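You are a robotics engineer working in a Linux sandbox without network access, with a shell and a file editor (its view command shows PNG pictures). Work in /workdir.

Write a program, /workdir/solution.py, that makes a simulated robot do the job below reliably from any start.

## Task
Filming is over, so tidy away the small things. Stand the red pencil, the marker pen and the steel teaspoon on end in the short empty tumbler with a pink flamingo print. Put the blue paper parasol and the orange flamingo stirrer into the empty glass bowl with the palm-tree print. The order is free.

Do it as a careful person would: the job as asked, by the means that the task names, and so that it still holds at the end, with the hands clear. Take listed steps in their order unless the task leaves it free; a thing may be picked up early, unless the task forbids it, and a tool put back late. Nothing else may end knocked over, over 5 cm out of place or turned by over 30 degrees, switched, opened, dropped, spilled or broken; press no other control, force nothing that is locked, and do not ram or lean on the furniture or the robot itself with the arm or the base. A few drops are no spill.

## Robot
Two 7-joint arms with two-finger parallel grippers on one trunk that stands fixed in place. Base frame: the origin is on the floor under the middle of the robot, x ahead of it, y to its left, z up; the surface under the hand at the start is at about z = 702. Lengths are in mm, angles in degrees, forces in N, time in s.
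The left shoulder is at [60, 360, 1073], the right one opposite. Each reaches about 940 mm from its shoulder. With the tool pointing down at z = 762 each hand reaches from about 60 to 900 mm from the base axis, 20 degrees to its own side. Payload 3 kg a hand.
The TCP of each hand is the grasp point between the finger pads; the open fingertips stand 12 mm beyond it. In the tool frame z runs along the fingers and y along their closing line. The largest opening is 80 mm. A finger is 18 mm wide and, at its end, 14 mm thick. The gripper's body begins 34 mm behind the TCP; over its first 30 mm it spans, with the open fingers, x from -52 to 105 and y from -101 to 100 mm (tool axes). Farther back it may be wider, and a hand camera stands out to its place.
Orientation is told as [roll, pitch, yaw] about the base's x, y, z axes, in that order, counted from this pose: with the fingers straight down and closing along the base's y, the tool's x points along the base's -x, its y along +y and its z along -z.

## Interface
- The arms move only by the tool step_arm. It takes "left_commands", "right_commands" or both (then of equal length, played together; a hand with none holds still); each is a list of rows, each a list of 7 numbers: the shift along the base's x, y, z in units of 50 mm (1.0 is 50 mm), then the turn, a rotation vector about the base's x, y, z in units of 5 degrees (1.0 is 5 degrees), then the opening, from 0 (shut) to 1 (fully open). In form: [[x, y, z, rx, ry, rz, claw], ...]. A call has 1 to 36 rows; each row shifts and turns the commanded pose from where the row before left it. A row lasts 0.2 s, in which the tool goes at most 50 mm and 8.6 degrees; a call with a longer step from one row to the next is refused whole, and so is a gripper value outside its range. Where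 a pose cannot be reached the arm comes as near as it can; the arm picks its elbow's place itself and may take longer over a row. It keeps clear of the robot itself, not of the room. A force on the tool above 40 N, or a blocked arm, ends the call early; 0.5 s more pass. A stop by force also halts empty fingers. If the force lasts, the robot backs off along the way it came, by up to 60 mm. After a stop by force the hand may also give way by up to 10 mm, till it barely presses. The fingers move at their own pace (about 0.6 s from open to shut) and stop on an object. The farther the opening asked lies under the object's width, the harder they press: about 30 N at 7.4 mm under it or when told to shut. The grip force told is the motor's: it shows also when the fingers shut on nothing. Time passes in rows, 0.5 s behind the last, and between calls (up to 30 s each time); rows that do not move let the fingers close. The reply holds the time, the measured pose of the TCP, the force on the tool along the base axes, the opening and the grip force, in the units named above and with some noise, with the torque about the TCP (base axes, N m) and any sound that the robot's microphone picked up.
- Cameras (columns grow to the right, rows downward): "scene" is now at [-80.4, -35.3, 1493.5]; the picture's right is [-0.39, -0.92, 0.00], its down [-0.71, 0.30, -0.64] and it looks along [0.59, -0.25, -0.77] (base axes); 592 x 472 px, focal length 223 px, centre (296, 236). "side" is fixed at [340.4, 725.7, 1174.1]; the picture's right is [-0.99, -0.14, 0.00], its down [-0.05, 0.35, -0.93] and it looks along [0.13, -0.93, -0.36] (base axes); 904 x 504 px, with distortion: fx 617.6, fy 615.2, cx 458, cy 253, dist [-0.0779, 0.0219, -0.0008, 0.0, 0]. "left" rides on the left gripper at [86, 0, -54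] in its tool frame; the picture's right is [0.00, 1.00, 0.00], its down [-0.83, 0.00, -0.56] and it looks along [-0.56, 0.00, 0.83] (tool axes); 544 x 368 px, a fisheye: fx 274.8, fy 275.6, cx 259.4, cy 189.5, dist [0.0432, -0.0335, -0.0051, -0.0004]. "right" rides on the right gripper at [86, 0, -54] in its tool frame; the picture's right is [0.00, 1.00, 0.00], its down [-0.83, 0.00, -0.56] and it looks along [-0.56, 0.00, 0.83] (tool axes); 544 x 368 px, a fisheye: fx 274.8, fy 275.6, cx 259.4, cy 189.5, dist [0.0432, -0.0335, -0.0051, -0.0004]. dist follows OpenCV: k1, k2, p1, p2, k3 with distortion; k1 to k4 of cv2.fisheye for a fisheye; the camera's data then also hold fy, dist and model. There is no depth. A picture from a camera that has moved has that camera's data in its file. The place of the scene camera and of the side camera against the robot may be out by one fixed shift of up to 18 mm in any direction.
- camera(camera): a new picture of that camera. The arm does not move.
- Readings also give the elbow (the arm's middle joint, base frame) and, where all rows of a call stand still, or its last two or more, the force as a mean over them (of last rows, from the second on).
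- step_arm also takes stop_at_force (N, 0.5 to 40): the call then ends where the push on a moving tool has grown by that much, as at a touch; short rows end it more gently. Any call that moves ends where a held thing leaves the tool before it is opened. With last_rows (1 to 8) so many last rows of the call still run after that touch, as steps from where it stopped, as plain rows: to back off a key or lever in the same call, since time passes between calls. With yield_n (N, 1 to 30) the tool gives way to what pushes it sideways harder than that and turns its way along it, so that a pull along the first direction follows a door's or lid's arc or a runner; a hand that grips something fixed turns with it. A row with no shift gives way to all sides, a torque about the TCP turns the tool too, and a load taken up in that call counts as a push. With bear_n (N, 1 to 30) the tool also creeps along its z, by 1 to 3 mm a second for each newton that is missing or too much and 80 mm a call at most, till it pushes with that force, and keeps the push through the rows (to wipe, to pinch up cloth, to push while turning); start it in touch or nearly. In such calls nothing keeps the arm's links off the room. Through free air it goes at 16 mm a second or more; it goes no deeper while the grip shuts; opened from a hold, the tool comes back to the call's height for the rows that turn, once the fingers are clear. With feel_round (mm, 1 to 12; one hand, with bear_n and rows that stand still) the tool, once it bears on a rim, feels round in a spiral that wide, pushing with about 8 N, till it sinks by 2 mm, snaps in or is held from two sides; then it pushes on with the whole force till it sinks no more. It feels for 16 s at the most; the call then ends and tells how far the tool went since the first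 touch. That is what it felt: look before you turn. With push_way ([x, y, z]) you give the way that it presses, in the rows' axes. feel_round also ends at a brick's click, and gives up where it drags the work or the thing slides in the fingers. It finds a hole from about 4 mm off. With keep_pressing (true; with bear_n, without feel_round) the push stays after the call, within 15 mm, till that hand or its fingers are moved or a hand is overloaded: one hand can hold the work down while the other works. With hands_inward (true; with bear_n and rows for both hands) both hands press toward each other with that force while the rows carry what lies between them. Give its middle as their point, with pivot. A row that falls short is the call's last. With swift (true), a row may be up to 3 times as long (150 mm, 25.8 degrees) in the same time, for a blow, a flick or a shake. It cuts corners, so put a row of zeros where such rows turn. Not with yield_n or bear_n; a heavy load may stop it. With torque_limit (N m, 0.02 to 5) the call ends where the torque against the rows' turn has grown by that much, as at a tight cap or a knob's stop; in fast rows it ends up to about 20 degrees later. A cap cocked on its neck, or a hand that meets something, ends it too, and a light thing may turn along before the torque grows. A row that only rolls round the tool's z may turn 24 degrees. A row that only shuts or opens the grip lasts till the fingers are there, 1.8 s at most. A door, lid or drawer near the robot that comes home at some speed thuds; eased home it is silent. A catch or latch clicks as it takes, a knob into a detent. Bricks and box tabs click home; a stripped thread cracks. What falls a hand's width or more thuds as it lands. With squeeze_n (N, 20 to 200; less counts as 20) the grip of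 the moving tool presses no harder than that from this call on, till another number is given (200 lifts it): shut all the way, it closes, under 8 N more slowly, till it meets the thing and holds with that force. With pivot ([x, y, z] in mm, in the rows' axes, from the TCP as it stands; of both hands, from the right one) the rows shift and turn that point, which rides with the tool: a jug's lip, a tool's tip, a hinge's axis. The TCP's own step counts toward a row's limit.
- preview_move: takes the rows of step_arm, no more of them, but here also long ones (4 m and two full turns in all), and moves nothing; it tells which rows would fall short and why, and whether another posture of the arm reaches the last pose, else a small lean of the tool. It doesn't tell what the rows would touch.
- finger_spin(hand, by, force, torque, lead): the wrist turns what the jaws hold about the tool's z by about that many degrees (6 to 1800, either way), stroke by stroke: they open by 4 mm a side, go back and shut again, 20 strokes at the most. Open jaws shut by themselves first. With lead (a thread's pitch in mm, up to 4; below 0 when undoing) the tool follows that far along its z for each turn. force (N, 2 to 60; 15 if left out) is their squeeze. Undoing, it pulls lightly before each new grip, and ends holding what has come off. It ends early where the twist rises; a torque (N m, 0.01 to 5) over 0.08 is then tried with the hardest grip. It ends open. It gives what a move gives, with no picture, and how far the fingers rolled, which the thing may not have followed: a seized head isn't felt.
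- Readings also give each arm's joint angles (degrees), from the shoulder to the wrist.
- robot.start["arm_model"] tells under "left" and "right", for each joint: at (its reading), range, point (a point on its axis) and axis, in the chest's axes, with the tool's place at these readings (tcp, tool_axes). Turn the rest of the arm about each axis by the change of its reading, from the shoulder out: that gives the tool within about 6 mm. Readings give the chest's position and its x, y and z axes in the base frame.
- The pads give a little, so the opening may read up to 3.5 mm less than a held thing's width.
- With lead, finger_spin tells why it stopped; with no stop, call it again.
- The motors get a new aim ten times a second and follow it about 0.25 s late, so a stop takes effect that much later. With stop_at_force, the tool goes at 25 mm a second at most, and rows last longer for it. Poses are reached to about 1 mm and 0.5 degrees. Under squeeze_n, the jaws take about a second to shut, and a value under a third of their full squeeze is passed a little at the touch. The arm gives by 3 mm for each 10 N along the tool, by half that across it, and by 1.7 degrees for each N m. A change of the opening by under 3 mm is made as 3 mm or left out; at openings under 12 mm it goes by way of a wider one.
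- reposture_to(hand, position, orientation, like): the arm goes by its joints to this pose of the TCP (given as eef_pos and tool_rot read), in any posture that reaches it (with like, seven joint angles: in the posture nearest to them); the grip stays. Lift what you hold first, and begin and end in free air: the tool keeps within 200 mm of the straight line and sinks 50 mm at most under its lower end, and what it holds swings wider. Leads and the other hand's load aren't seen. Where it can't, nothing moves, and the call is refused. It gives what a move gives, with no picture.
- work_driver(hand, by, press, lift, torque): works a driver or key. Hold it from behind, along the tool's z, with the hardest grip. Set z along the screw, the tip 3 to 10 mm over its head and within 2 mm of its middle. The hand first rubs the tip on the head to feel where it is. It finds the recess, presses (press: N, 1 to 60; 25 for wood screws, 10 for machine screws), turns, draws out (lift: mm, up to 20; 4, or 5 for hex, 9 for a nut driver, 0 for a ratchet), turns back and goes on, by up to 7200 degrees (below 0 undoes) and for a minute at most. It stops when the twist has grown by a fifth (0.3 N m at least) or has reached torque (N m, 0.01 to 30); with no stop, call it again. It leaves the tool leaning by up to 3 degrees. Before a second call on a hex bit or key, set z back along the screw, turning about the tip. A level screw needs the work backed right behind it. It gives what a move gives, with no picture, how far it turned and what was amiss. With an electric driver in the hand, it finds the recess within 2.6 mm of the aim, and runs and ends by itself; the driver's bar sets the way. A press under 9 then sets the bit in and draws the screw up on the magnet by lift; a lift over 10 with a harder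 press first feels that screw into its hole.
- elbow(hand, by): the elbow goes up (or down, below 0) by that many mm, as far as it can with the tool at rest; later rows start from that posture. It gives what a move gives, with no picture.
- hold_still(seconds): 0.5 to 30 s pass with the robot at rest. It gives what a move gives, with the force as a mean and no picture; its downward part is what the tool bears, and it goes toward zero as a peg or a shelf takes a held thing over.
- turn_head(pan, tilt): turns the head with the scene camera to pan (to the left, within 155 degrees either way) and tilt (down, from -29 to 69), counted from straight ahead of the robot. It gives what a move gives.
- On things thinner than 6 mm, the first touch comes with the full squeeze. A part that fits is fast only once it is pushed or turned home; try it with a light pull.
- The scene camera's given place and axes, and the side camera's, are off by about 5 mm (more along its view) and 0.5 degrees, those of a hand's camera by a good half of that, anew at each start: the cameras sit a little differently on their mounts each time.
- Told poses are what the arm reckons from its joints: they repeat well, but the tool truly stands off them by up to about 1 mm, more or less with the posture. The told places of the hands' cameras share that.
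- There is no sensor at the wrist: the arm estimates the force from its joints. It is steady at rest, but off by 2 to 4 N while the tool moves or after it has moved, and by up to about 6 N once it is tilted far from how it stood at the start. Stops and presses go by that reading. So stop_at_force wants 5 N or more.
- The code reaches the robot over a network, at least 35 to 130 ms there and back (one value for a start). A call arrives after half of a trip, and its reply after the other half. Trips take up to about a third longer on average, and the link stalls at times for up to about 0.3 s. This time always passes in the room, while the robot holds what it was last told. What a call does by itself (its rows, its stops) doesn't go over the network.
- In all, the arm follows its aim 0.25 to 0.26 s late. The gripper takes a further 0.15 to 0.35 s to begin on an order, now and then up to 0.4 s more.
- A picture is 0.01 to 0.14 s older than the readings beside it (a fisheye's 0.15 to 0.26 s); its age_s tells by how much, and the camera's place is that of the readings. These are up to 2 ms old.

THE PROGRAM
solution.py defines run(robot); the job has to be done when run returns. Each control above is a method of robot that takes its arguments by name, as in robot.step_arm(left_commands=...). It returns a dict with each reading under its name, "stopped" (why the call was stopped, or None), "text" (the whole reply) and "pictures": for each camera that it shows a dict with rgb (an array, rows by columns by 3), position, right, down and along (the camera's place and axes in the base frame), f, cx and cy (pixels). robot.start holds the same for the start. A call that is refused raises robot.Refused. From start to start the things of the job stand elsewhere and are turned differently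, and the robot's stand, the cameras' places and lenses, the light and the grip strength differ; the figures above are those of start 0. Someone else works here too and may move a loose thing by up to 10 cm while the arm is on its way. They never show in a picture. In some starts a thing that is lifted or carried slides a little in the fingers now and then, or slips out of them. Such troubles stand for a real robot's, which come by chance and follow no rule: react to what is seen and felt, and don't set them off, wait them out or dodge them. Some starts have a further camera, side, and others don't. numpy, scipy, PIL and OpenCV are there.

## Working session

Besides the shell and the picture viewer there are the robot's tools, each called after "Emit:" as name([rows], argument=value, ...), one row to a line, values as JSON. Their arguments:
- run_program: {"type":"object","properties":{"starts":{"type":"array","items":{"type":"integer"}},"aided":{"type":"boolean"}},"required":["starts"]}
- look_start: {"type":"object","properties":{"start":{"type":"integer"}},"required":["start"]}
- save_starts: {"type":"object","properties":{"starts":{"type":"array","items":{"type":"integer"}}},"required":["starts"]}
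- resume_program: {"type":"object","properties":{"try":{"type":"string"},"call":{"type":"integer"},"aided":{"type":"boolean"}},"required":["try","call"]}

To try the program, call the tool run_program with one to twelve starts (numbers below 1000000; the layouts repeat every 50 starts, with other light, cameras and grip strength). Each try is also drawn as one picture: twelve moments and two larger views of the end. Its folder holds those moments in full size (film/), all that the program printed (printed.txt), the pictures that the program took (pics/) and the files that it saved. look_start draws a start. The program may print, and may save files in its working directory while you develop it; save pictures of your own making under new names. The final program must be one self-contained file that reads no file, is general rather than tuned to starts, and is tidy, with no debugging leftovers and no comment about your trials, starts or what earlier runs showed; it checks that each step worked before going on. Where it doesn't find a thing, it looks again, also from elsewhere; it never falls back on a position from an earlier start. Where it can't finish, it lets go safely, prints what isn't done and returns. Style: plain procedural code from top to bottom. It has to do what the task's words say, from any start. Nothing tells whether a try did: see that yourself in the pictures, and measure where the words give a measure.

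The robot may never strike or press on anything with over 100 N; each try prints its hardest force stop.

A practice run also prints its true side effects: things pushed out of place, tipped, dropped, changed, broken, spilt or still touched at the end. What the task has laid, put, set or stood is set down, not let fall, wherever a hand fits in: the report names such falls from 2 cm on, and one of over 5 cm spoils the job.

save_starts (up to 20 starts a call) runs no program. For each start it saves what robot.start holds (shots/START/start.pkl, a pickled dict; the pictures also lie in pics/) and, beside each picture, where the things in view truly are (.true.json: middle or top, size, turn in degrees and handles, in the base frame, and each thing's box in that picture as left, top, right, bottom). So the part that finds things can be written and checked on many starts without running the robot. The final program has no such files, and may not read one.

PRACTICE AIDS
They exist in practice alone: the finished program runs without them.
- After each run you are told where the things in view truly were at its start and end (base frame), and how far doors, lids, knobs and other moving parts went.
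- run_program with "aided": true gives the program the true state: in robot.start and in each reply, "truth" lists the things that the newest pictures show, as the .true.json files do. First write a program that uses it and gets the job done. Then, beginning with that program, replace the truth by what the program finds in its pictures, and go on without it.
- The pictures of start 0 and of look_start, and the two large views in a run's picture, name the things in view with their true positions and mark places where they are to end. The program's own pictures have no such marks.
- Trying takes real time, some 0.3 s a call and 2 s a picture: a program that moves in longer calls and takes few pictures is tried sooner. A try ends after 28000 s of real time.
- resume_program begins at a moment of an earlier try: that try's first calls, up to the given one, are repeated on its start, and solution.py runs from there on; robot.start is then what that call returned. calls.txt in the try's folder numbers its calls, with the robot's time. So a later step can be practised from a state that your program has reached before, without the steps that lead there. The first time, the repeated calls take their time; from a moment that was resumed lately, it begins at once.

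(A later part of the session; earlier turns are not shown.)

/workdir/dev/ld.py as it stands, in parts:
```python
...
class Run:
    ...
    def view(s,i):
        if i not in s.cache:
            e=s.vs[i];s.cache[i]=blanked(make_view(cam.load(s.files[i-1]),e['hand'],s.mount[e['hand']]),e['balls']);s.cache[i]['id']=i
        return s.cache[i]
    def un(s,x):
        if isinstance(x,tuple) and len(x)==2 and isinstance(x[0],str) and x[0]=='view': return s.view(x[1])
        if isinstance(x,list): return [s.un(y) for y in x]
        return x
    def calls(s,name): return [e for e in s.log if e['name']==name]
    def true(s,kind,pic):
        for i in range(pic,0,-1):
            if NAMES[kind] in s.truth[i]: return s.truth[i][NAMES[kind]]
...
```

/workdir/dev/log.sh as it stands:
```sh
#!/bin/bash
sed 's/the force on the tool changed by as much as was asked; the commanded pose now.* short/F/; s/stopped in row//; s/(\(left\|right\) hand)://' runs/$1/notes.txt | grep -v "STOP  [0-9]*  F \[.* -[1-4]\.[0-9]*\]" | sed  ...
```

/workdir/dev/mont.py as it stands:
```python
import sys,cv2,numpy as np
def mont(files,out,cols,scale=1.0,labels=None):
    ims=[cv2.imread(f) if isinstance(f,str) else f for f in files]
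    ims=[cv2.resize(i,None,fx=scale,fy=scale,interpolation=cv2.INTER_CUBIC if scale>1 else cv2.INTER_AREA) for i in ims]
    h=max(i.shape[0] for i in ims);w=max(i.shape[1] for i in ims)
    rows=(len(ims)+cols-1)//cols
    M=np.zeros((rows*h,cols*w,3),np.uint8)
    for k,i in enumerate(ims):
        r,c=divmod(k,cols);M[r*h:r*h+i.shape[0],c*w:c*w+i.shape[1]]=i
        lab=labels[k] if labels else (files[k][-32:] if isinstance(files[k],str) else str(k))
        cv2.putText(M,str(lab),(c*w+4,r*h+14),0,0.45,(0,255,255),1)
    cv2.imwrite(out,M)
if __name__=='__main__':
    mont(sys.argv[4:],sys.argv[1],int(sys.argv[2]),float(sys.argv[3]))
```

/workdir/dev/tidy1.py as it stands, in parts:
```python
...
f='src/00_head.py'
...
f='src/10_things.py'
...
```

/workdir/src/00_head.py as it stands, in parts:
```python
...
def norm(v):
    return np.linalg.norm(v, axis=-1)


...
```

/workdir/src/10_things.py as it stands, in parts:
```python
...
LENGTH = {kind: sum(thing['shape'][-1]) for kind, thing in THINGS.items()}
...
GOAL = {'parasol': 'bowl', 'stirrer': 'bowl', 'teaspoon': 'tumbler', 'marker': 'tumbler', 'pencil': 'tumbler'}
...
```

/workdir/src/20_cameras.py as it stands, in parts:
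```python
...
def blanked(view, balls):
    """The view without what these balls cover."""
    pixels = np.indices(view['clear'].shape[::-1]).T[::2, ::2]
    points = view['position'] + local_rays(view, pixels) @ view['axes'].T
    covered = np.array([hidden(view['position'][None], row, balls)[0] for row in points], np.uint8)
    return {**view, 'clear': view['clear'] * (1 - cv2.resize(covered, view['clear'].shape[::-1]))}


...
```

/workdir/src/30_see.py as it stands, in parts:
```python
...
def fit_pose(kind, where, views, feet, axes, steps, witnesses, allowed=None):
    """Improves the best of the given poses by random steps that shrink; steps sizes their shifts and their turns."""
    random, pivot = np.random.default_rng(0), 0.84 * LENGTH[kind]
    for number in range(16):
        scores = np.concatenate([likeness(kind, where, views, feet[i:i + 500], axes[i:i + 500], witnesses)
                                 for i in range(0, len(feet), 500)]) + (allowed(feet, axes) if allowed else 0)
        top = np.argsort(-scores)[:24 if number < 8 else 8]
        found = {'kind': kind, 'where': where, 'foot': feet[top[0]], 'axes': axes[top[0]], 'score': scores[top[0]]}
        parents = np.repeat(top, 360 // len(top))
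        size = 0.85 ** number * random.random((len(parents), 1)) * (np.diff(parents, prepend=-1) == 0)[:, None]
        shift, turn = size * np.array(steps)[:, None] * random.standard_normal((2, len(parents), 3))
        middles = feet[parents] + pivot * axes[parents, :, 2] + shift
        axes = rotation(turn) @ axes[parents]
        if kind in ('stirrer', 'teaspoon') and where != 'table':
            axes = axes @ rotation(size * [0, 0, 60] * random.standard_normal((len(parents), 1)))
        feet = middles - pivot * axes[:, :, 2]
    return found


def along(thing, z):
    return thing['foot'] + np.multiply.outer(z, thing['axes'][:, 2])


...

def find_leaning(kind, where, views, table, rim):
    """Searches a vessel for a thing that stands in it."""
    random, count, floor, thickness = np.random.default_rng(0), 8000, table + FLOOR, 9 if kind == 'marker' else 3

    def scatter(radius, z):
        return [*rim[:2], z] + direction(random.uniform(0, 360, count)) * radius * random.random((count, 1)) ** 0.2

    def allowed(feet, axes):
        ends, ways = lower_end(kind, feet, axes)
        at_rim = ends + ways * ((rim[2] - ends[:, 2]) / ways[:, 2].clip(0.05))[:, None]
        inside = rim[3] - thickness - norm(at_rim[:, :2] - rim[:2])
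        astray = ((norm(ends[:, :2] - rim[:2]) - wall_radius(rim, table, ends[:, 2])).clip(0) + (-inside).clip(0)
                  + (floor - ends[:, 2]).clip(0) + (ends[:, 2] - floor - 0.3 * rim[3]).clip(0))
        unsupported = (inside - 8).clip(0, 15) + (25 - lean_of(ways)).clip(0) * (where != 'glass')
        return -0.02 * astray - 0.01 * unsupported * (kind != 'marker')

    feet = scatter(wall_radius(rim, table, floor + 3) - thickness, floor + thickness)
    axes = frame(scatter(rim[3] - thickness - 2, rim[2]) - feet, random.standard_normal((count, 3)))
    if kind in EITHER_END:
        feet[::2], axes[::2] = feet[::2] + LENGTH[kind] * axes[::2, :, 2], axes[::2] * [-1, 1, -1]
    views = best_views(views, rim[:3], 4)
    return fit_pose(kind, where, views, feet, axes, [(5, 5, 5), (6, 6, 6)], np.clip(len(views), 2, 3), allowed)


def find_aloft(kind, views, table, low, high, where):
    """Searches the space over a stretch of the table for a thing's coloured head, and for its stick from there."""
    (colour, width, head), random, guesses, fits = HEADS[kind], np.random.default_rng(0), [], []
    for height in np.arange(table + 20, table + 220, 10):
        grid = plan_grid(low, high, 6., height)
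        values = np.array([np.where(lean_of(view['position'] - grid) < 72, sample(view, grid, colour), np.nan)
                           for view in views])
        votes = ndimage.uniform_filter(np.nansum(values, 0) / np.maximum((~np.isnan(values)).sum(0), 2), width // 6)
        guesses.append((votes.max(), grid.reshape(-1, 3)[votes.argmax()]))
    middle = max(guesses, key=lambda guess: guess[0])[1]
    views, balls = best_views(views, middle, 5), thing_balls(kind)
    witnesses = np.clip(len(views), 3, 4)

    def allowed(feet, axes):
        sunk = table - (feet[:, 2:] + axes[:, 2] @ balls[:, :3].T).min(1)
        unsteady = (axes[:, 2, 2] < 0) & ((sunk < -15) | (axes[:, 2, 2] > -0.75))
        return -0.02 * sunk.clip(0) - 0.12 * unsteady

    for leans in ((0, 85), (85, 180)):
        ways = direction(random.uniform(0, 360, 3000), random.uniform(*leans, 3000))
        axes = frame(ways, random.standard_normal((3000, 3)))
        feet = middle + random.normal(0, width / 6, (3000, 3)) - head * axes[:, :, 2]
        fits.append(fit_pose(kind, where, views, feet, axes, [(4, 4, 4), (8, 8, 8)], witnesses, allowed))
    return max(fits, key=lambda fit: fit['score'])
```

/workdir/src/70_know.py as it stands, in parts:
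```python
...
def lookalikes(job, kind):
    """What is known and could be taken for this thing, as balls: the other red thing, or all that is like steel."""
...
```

```bash
cd /workdir && cat > dev/replay.py <<'EOF'
import sys; sys.path.insert(0,'/workdir/dev')
import ld; from ld import *
ld.note=lambda *a:None
for name in sys.argv[1:]:
    r=Run(name); v=r.view(3); print(name,all(m.flags.c_contiguous for m in v['maps'].values()),v['clear'].flags.c_contiguous)
    out_line=[]
    for e in r.log:
        if e['name'] in('recognise','track_vessel'):
            job=e['job'];job.pop('robot',None);args=r.un(list(e['args']))
            out=getattr(ld,e['name'])(job,*args);old=e.get('out')
            if e['name']=='track_vessel':
                if (out is None)!=(old is None) or out is not None and abs(out-old)>0.5: out_line.append('TRACK %s %s %s'%(args[0],old,out))
            elif (out is None)!=(old is None): out_line.append('DIFF %s %s %s'%(args[0],old and old['score'],out and out['score']))
            elif out: out_line.append('%.4s %+.2f/%.0f'%(args[0],out['score']-old['score'],norm(along(out,LENGTH[args[0]]/2)-along(old,LENGTH[args[0]]/2))))
            for i in list(r.cache):
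                if i>12 and i<e['pic']-8: del r.cache[i]
    print('; '.join(out_line))
EOF
(python3 dev/replay.py 020_start251 > /tmp/a.txt 2>&1 &  python3 dev/replay.py 020_start655 > /tmp/b.txt 2>&1; wait); cat /tmp/a.txt /tmp/b.txt; bash dev/log.sh 020_start655 | sed -n '/^ 46/,$p'
```

```text
020_start251 True True
para +0.00/1; stra -0.00/0; stir -0.00/0; mark -0.00/0; penc +0.00/0; teas +0.00/0; para +0.00/0; stra +0.00/0; para +0.00/0; stir -0.00/0; stra +0.00/0; stir -0.00/0; para +0.00/0; teas -0.00/0; teas -0.00/0; mark -0.00/0; mark -0.00/0; penc +0.00/0; penc -0.00/0; mark -0.00/0
020_start655 True True
para -0.00/0; stra +0.00/0; stir +0.00/1; mark -0.00/0; penc -0.00/0; teas -0.00/0; para +0.00/0; stra -0.00/0; para +0.00/0; stir -0.00/0; stra +0.00/0; stir +0.00/0; para -0.00/0; teas -0.00/0; teas +0.00/1; mark -0.00/0; mark +0.00/1; penc -0.00/0; penc +0.00/0; mark -0.00/0
 469 track tumbler 0.13 [-39.1  53. ]
 469 rec marker tab 0.91 [300.  13. 711.] [-0.55 -0.83  0.  ]
 469 PLAN marker right tumbler cost 0.419 total 3.09 z 20 tilt -25 flip -1 gap 38
 499 grip marker 19.3 for 18.0 [1.3 1.  0.1]
 502 place marker cost 2.7 tilt 60 az 150 change 99
 513 hold marker 0.75 0.75 by 5.0 gap 19.3
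 522 right STOP  15  F [  0.5   0.5 -36.4]
 524 right STOP  2  F [  0.5   0.2 -36.2]
 524 lowered, short 36.2
 531 hold marker 0.77 0.76 by 4.0 gap 19.3
 543 lowered, short 1.8
 568 rec marker tum 0.50 tab 0.25 [519. 157. 780.] [-0.03 -0.02 -1.  ]
 583 track tumbler 0.2 [-1.   0.7]
 583 rec pencil tum 0.04 tab 0.88 [386. 214. 706.] [ 0.01 -1.    0.  ]
 583 PLAN pencil right tumbler cost 0.417 total 4.1 z 28 tilt -12 flip -1 gap 27
 608 pregrip 0.9 [-0.7  6.1  0. ]
 616 grip pencil 5.3 for 7.4 [-0.2 -0.3  0.3]
 619 place pencil cost 3.7 tilt 76 az 120 change 99
 631 hold pencil 0.92 0.92 by 2.0 gap 5.3
 642 lowered, short 0.5
 668 rec pencil tum 0.31 tab 0.36 [549. 146. 783.] [-0.46 -0.29 -0.84]
 668 rec marker tum 0.43 tab 0.17 [520. 157. 783.] [-0.01 -0.04 -1.  ]
```

View /workdir/runs/020_start655/film.png

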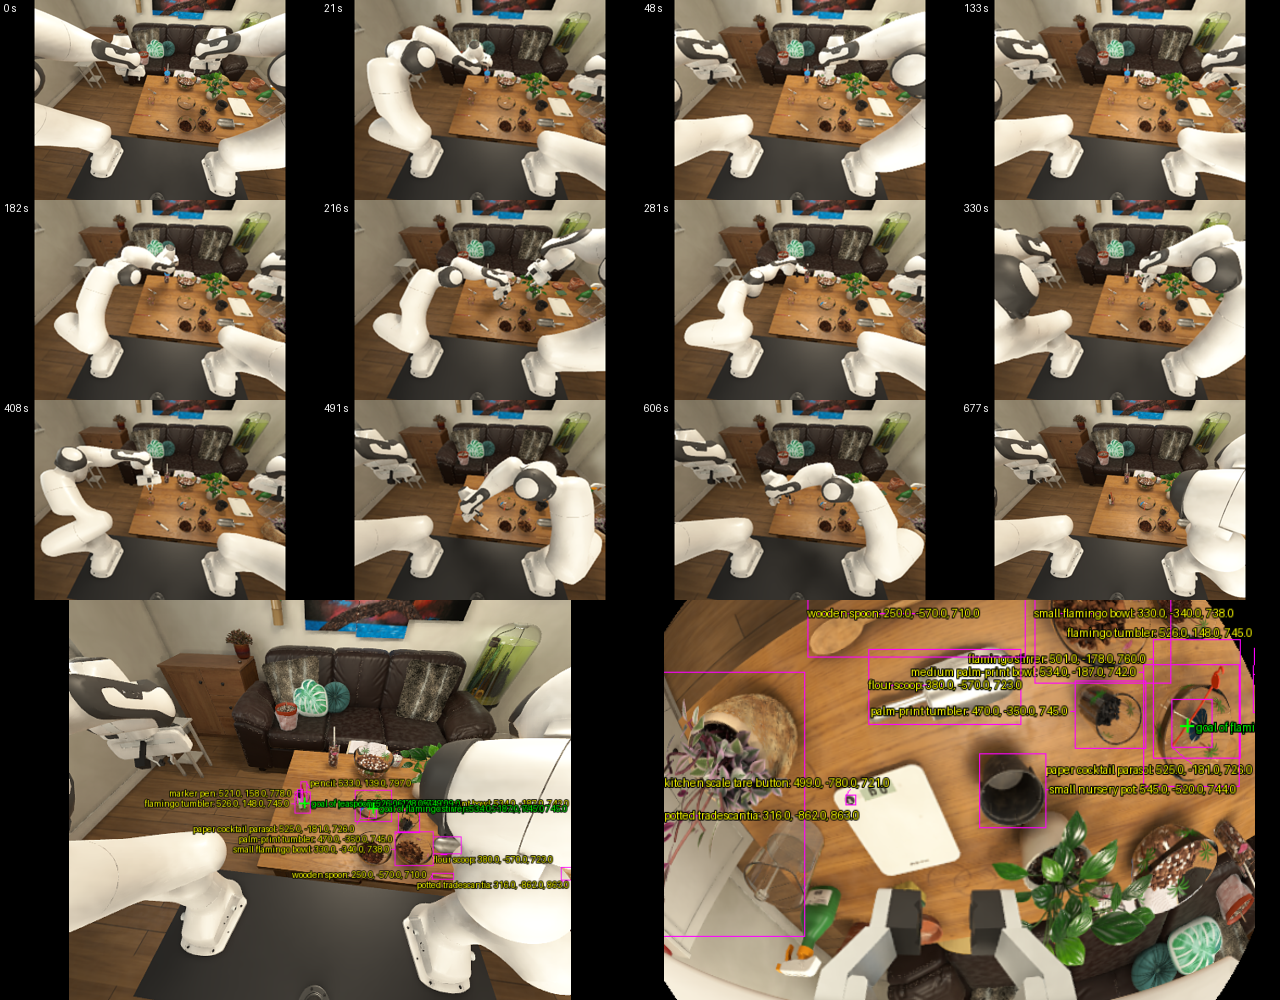

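```bash
cd /workdir && cat > dev/t_up.py <<'EOF'
import sys; sys.path.insert(0,'/workdir/dev')
import ld; from ld import *
import inspect
ld.note=lambda *a:None
src=open('/workdir/src/30_see.py').read(); i=src.index('def find_leaning'); j=src.index('def find_aloft')
fs=[]
for w in (0.01,0.003):
    g=dict(vars(ld)); exec(src[i:j].replace('- 0.01 * unsupported','- %g * unsupported'%w),g); fs.append(g['find_leaning'])
for name in sys.argv[1:]:
    r=Run(name); line=[]
    for e in r.calls('recognise'):
        kind=e['args'][0]
        if kind not in('pencil','teaspoon'): continue
        job=e['job'];a=r.un(list(e['args']));views,low,high=a[1:4];rim=job['rims']['tumbler']
        if not np.all((rim[:2] > low - 30) & (rim[:2] < high + 30)): continue
        job['things'].pop(kind,None)
        if balls:=lookalikes(job,kind): views=[blanked(v,np.vstack(balls)) for v in views]
        t=np.array(r.true(kind,e['pic'])['centre']);inside=t[2]>740
        fits=[f(kind,'tumbler',views,job['table'],rim) for f in fs]
        line.append('%.3s %s '%(kind,'IN ' if inside else 'out')+'/'.join('%.2f'%f['score']+('(%.0f)'%norm(along(f,LENGTH[kind]/2)-t) if inside else '') for f in fits))
        for i in list(r.cache):
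            if i<e['pic']-12: del r.cache[i]
    print(name,' | '.join(line),flush=True)
EOF
(python3 dev/t_up.py 020_start251 020_start352 020_start655 020_start756 020_start857 020_start1160 > /tmp/a.txt 2>&1 &  python3 dev/t_up.py 019_start22 019_start23 019_start24 019_start25 019_start27 019_start29 > /tmp/b.txt 2>&1; wait); cat /tmp/a.txt /tmp/b.txt
```

```text
020_start251 pen out 0.05/0.05 | tea out 0.32/0.31 | tea IN  0.58(1)/0.58(3) | pen IN  0.80(3)/0.80(3)
020_start352 pen out 0.04/0.04 | tea out 0.24/0.24 | tea IN  0.52(4)/0.52(4) | pen IN  0.68(1)/0.68(1)
020_start655 pen out 0.03/0.04 | tea out 0.27/0.31 | tea IN  0.60(1)/0.60(1) | pen out 0.04/0.06 | pen IN  0.31(22)/0.31(22)
020_start756 pen out 0.06/0.05 | tea out 0.30/0.30 | tea IN  0.67(3)/0.66(3) | pen out 0.06/0.06 | pen IN  0.45(2)/0.45(2)
020_start857 pen out 0.04/0.04 | tea out 0.33/0.32 | tea IN  0.52(2)/0.51(2) | pen IN  0.74(1)/0.74(1)
020_start1160 pen out 0.05/0.05 | tea out 0.25/0.24 | tea out 0.00/0.00 | tea IN  0.54(4)/0.51(4) | pen IN  0.88(2)/0.88(1)
019_start22 pen out 0.05/0.05 | tea out 0.27/0.26 | tea IN  0.61(3)/0.60(1) | pen IN  0.86(2)/0.86(2)
019_start23 pen out 0.04/0.04 | tea out 0.31/0.30 | tea out 0.25/0.24 | tea out 0.33/0.34 | tea IN  0.58(2)/0.59(1) | pen IN  0.40(1)/0.40(1)
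019_start24 pen out 0.04/0.04 | tea out 0.25/0.28 | tea out 0.00/0.00 | tea out 0.23/0.22 | tea out 0.38/0.38 | tea IN  0.57(2)/0.55(2) | pen out 0.09/0.08 | pen IN  0.67(8)/0.67(8)
019_start25 pen out 0.04/0.05 | tea out 0.36/0.35 | tea out 0.21/0.22 | tea IN  0.43(3)/0.47(3) | pen IN  0.86(9)/0.86(9)
019_start27 pen out 0.04/0.04 | tea out 0.35/0.41 | tea IN  0.62(3)/0.62(4) | pen IN  0.35(19)/0.55(1)
019_start29 pen out 0.04/0.04 | tea out 0.26/0.33 | tea out 0.19/0.19 | tea out 0.27/0.26 | tea IN  0.47(4)/0.47(4) | pen IN  0.71(2)/0.71(2)
```

```bash
cd /workdir && python3 - <<'EOF'
import glob,re,pickle,numpy as np,collections,sys
sys.path.insert(0,'dev')
from ld import *
res=collections.defaultdict(list)
for d in sorted(glob.glob('runs/01[289]_*')+glob.glob('runs/020_*')):
    if not os.path.exists(d+'/log.pkl'): continue
    r=Run(d); recs=[l for l in open(d+'/notes.txt') if ' rec ' in l]
    calls=[e for e in r.calls('recognise') if not np.any(np.minimum(e['args'][3],e['job']['area'][1])-np.maximum(e['args'][2],e['job']['area'][0])<10)]
    if len(recs)!=len(calls): print(d,len(recs),len(calls)); continue
    for l,e in zip(recs,calls):
        kind=e['args'][0]
        if kind=='straw': continue
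        t=r.true(kind,e['pic'])
        if t is None: continue
        t=np.array(t['centre']); rim=e['job']['rims'][GOAL[kind]]
        inside=norm(t[:2]-rim[:2])<rim[3]+10 and t[2]>718
        m=re.search(GOAL[kind][:3]+r' (-?[\d.]+)',l)
        if m: res[kind,inside,'survey' if len(e['args'][1])>8 else 'close'].append(float(m.group(1)))
for k in sorted(res): print(k,np.sort(res[k]))
EOF
```

```text
('marker', np.False_, 'close') [0.11 0.18 0.25 0.26]
('marker', np.False_, 'survey') [0.04 0.05 0.07 0.07 0.07 0.08 0.09 0.1  0.1  0.1  0.11 0.12 0.14 0.15 0.16 0.16 0.17 0.18 0.18 0.19 0.2  0.21 0.22 0.23]
('marker', np.True_, 'close') [0.35 0.38 0.42 0.43 0.44 0.44 0.46 0.46 0.46 0.49 0.5  0.52 0.53 0.54 0.54 0.54 0.56 0.56 0.56 0.57 0.6  0.6  0.61 0.61 0.61 0.63 0.64 0.65 0.65 0.66 0.67 0.67 0.7  0.77 0.77 0.78]
('parasol', np.True_, 'close') [0.24 0.27 0.27 0.33 0.4  0.45 0.47 0.47 0.48 0.49 0.49 0.5  0.53 0.54 0.54 0.55 0.55 0.55 0.57 0.57 0.57 0.58 0.58 0.58 0.58 0.58 0.58 0.59 0.6  0.6  0.61 0.62 0.62 0.63 0.64 0.64 0.65 0.65 0.65
 0.66 0.66 0.66 0.68 0.69 0.69]
('pencil', np.False_, 'close') [0.04 0.06 0.07 0.09]
('pencil', np.False_, 'survey') [0.03 0.03 0.03 0.03 0.04 0.04 0.04 0.04 0.04 0.04 0.04 0.04 0.04 0.04 0.05 0.05 0.05 0.05 0.05 0.05 0.05 0.06 0.07 0.09]
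('pencil', np.True_, 'close') [0.31 0.4  0.4  0.45 0.56 0.57 0.57 0.65 0.67 0.68 0.71 0.71 0.74 0.78 0.8  0.86 0.86 0.88]
('stirrer', np.False_, 'close') [0.01 0.02 0.06 0.07 0.77]
('stirrer', np.False_, 'survey') [0.   0.   0.   0.   0.   0.   0.   0.   0.   0.   0.   0.   0.   0.   0.01 0.01 0.01 0.01 0.01 0.01 0.01 0.01 0.01 0.01 0.03 0.03 0.11 0.12 0.13 0.13]
('stirrer', np.True_, 'close') [0.43 0.44 0.64 0.66 0.68 0.69 0.71 0.72 0.74 0.79 0.81 0.81 0.82 0.82 0.82 0.83 0.84 0.85 0.88 0.95]
('teaspoon', np.False_, 'close') [0.   0.   0.03 0.03 0.2  0.2  0.23 0.25 0.26 0.31 0.38]
('teaspoon', np.False_, 'survey') [0.22 0.23 0.24 0.25 0.25 0.25 0.26 0.26 0.27 0.28 0.28 0.28 0.29 0.29 0.3  0.3  0.3  0.31 0.32 0.34 0.35 0.36 0.36 0.4 ]
('teaspoon', np.True_, 'close') [0.47 0.48 0.51 0.52 0.52 0.52 0.57 0.57 0.57 0.58 0.59 0.6  0.62 0.62 0.63 0.64 0.65 0.66]
```

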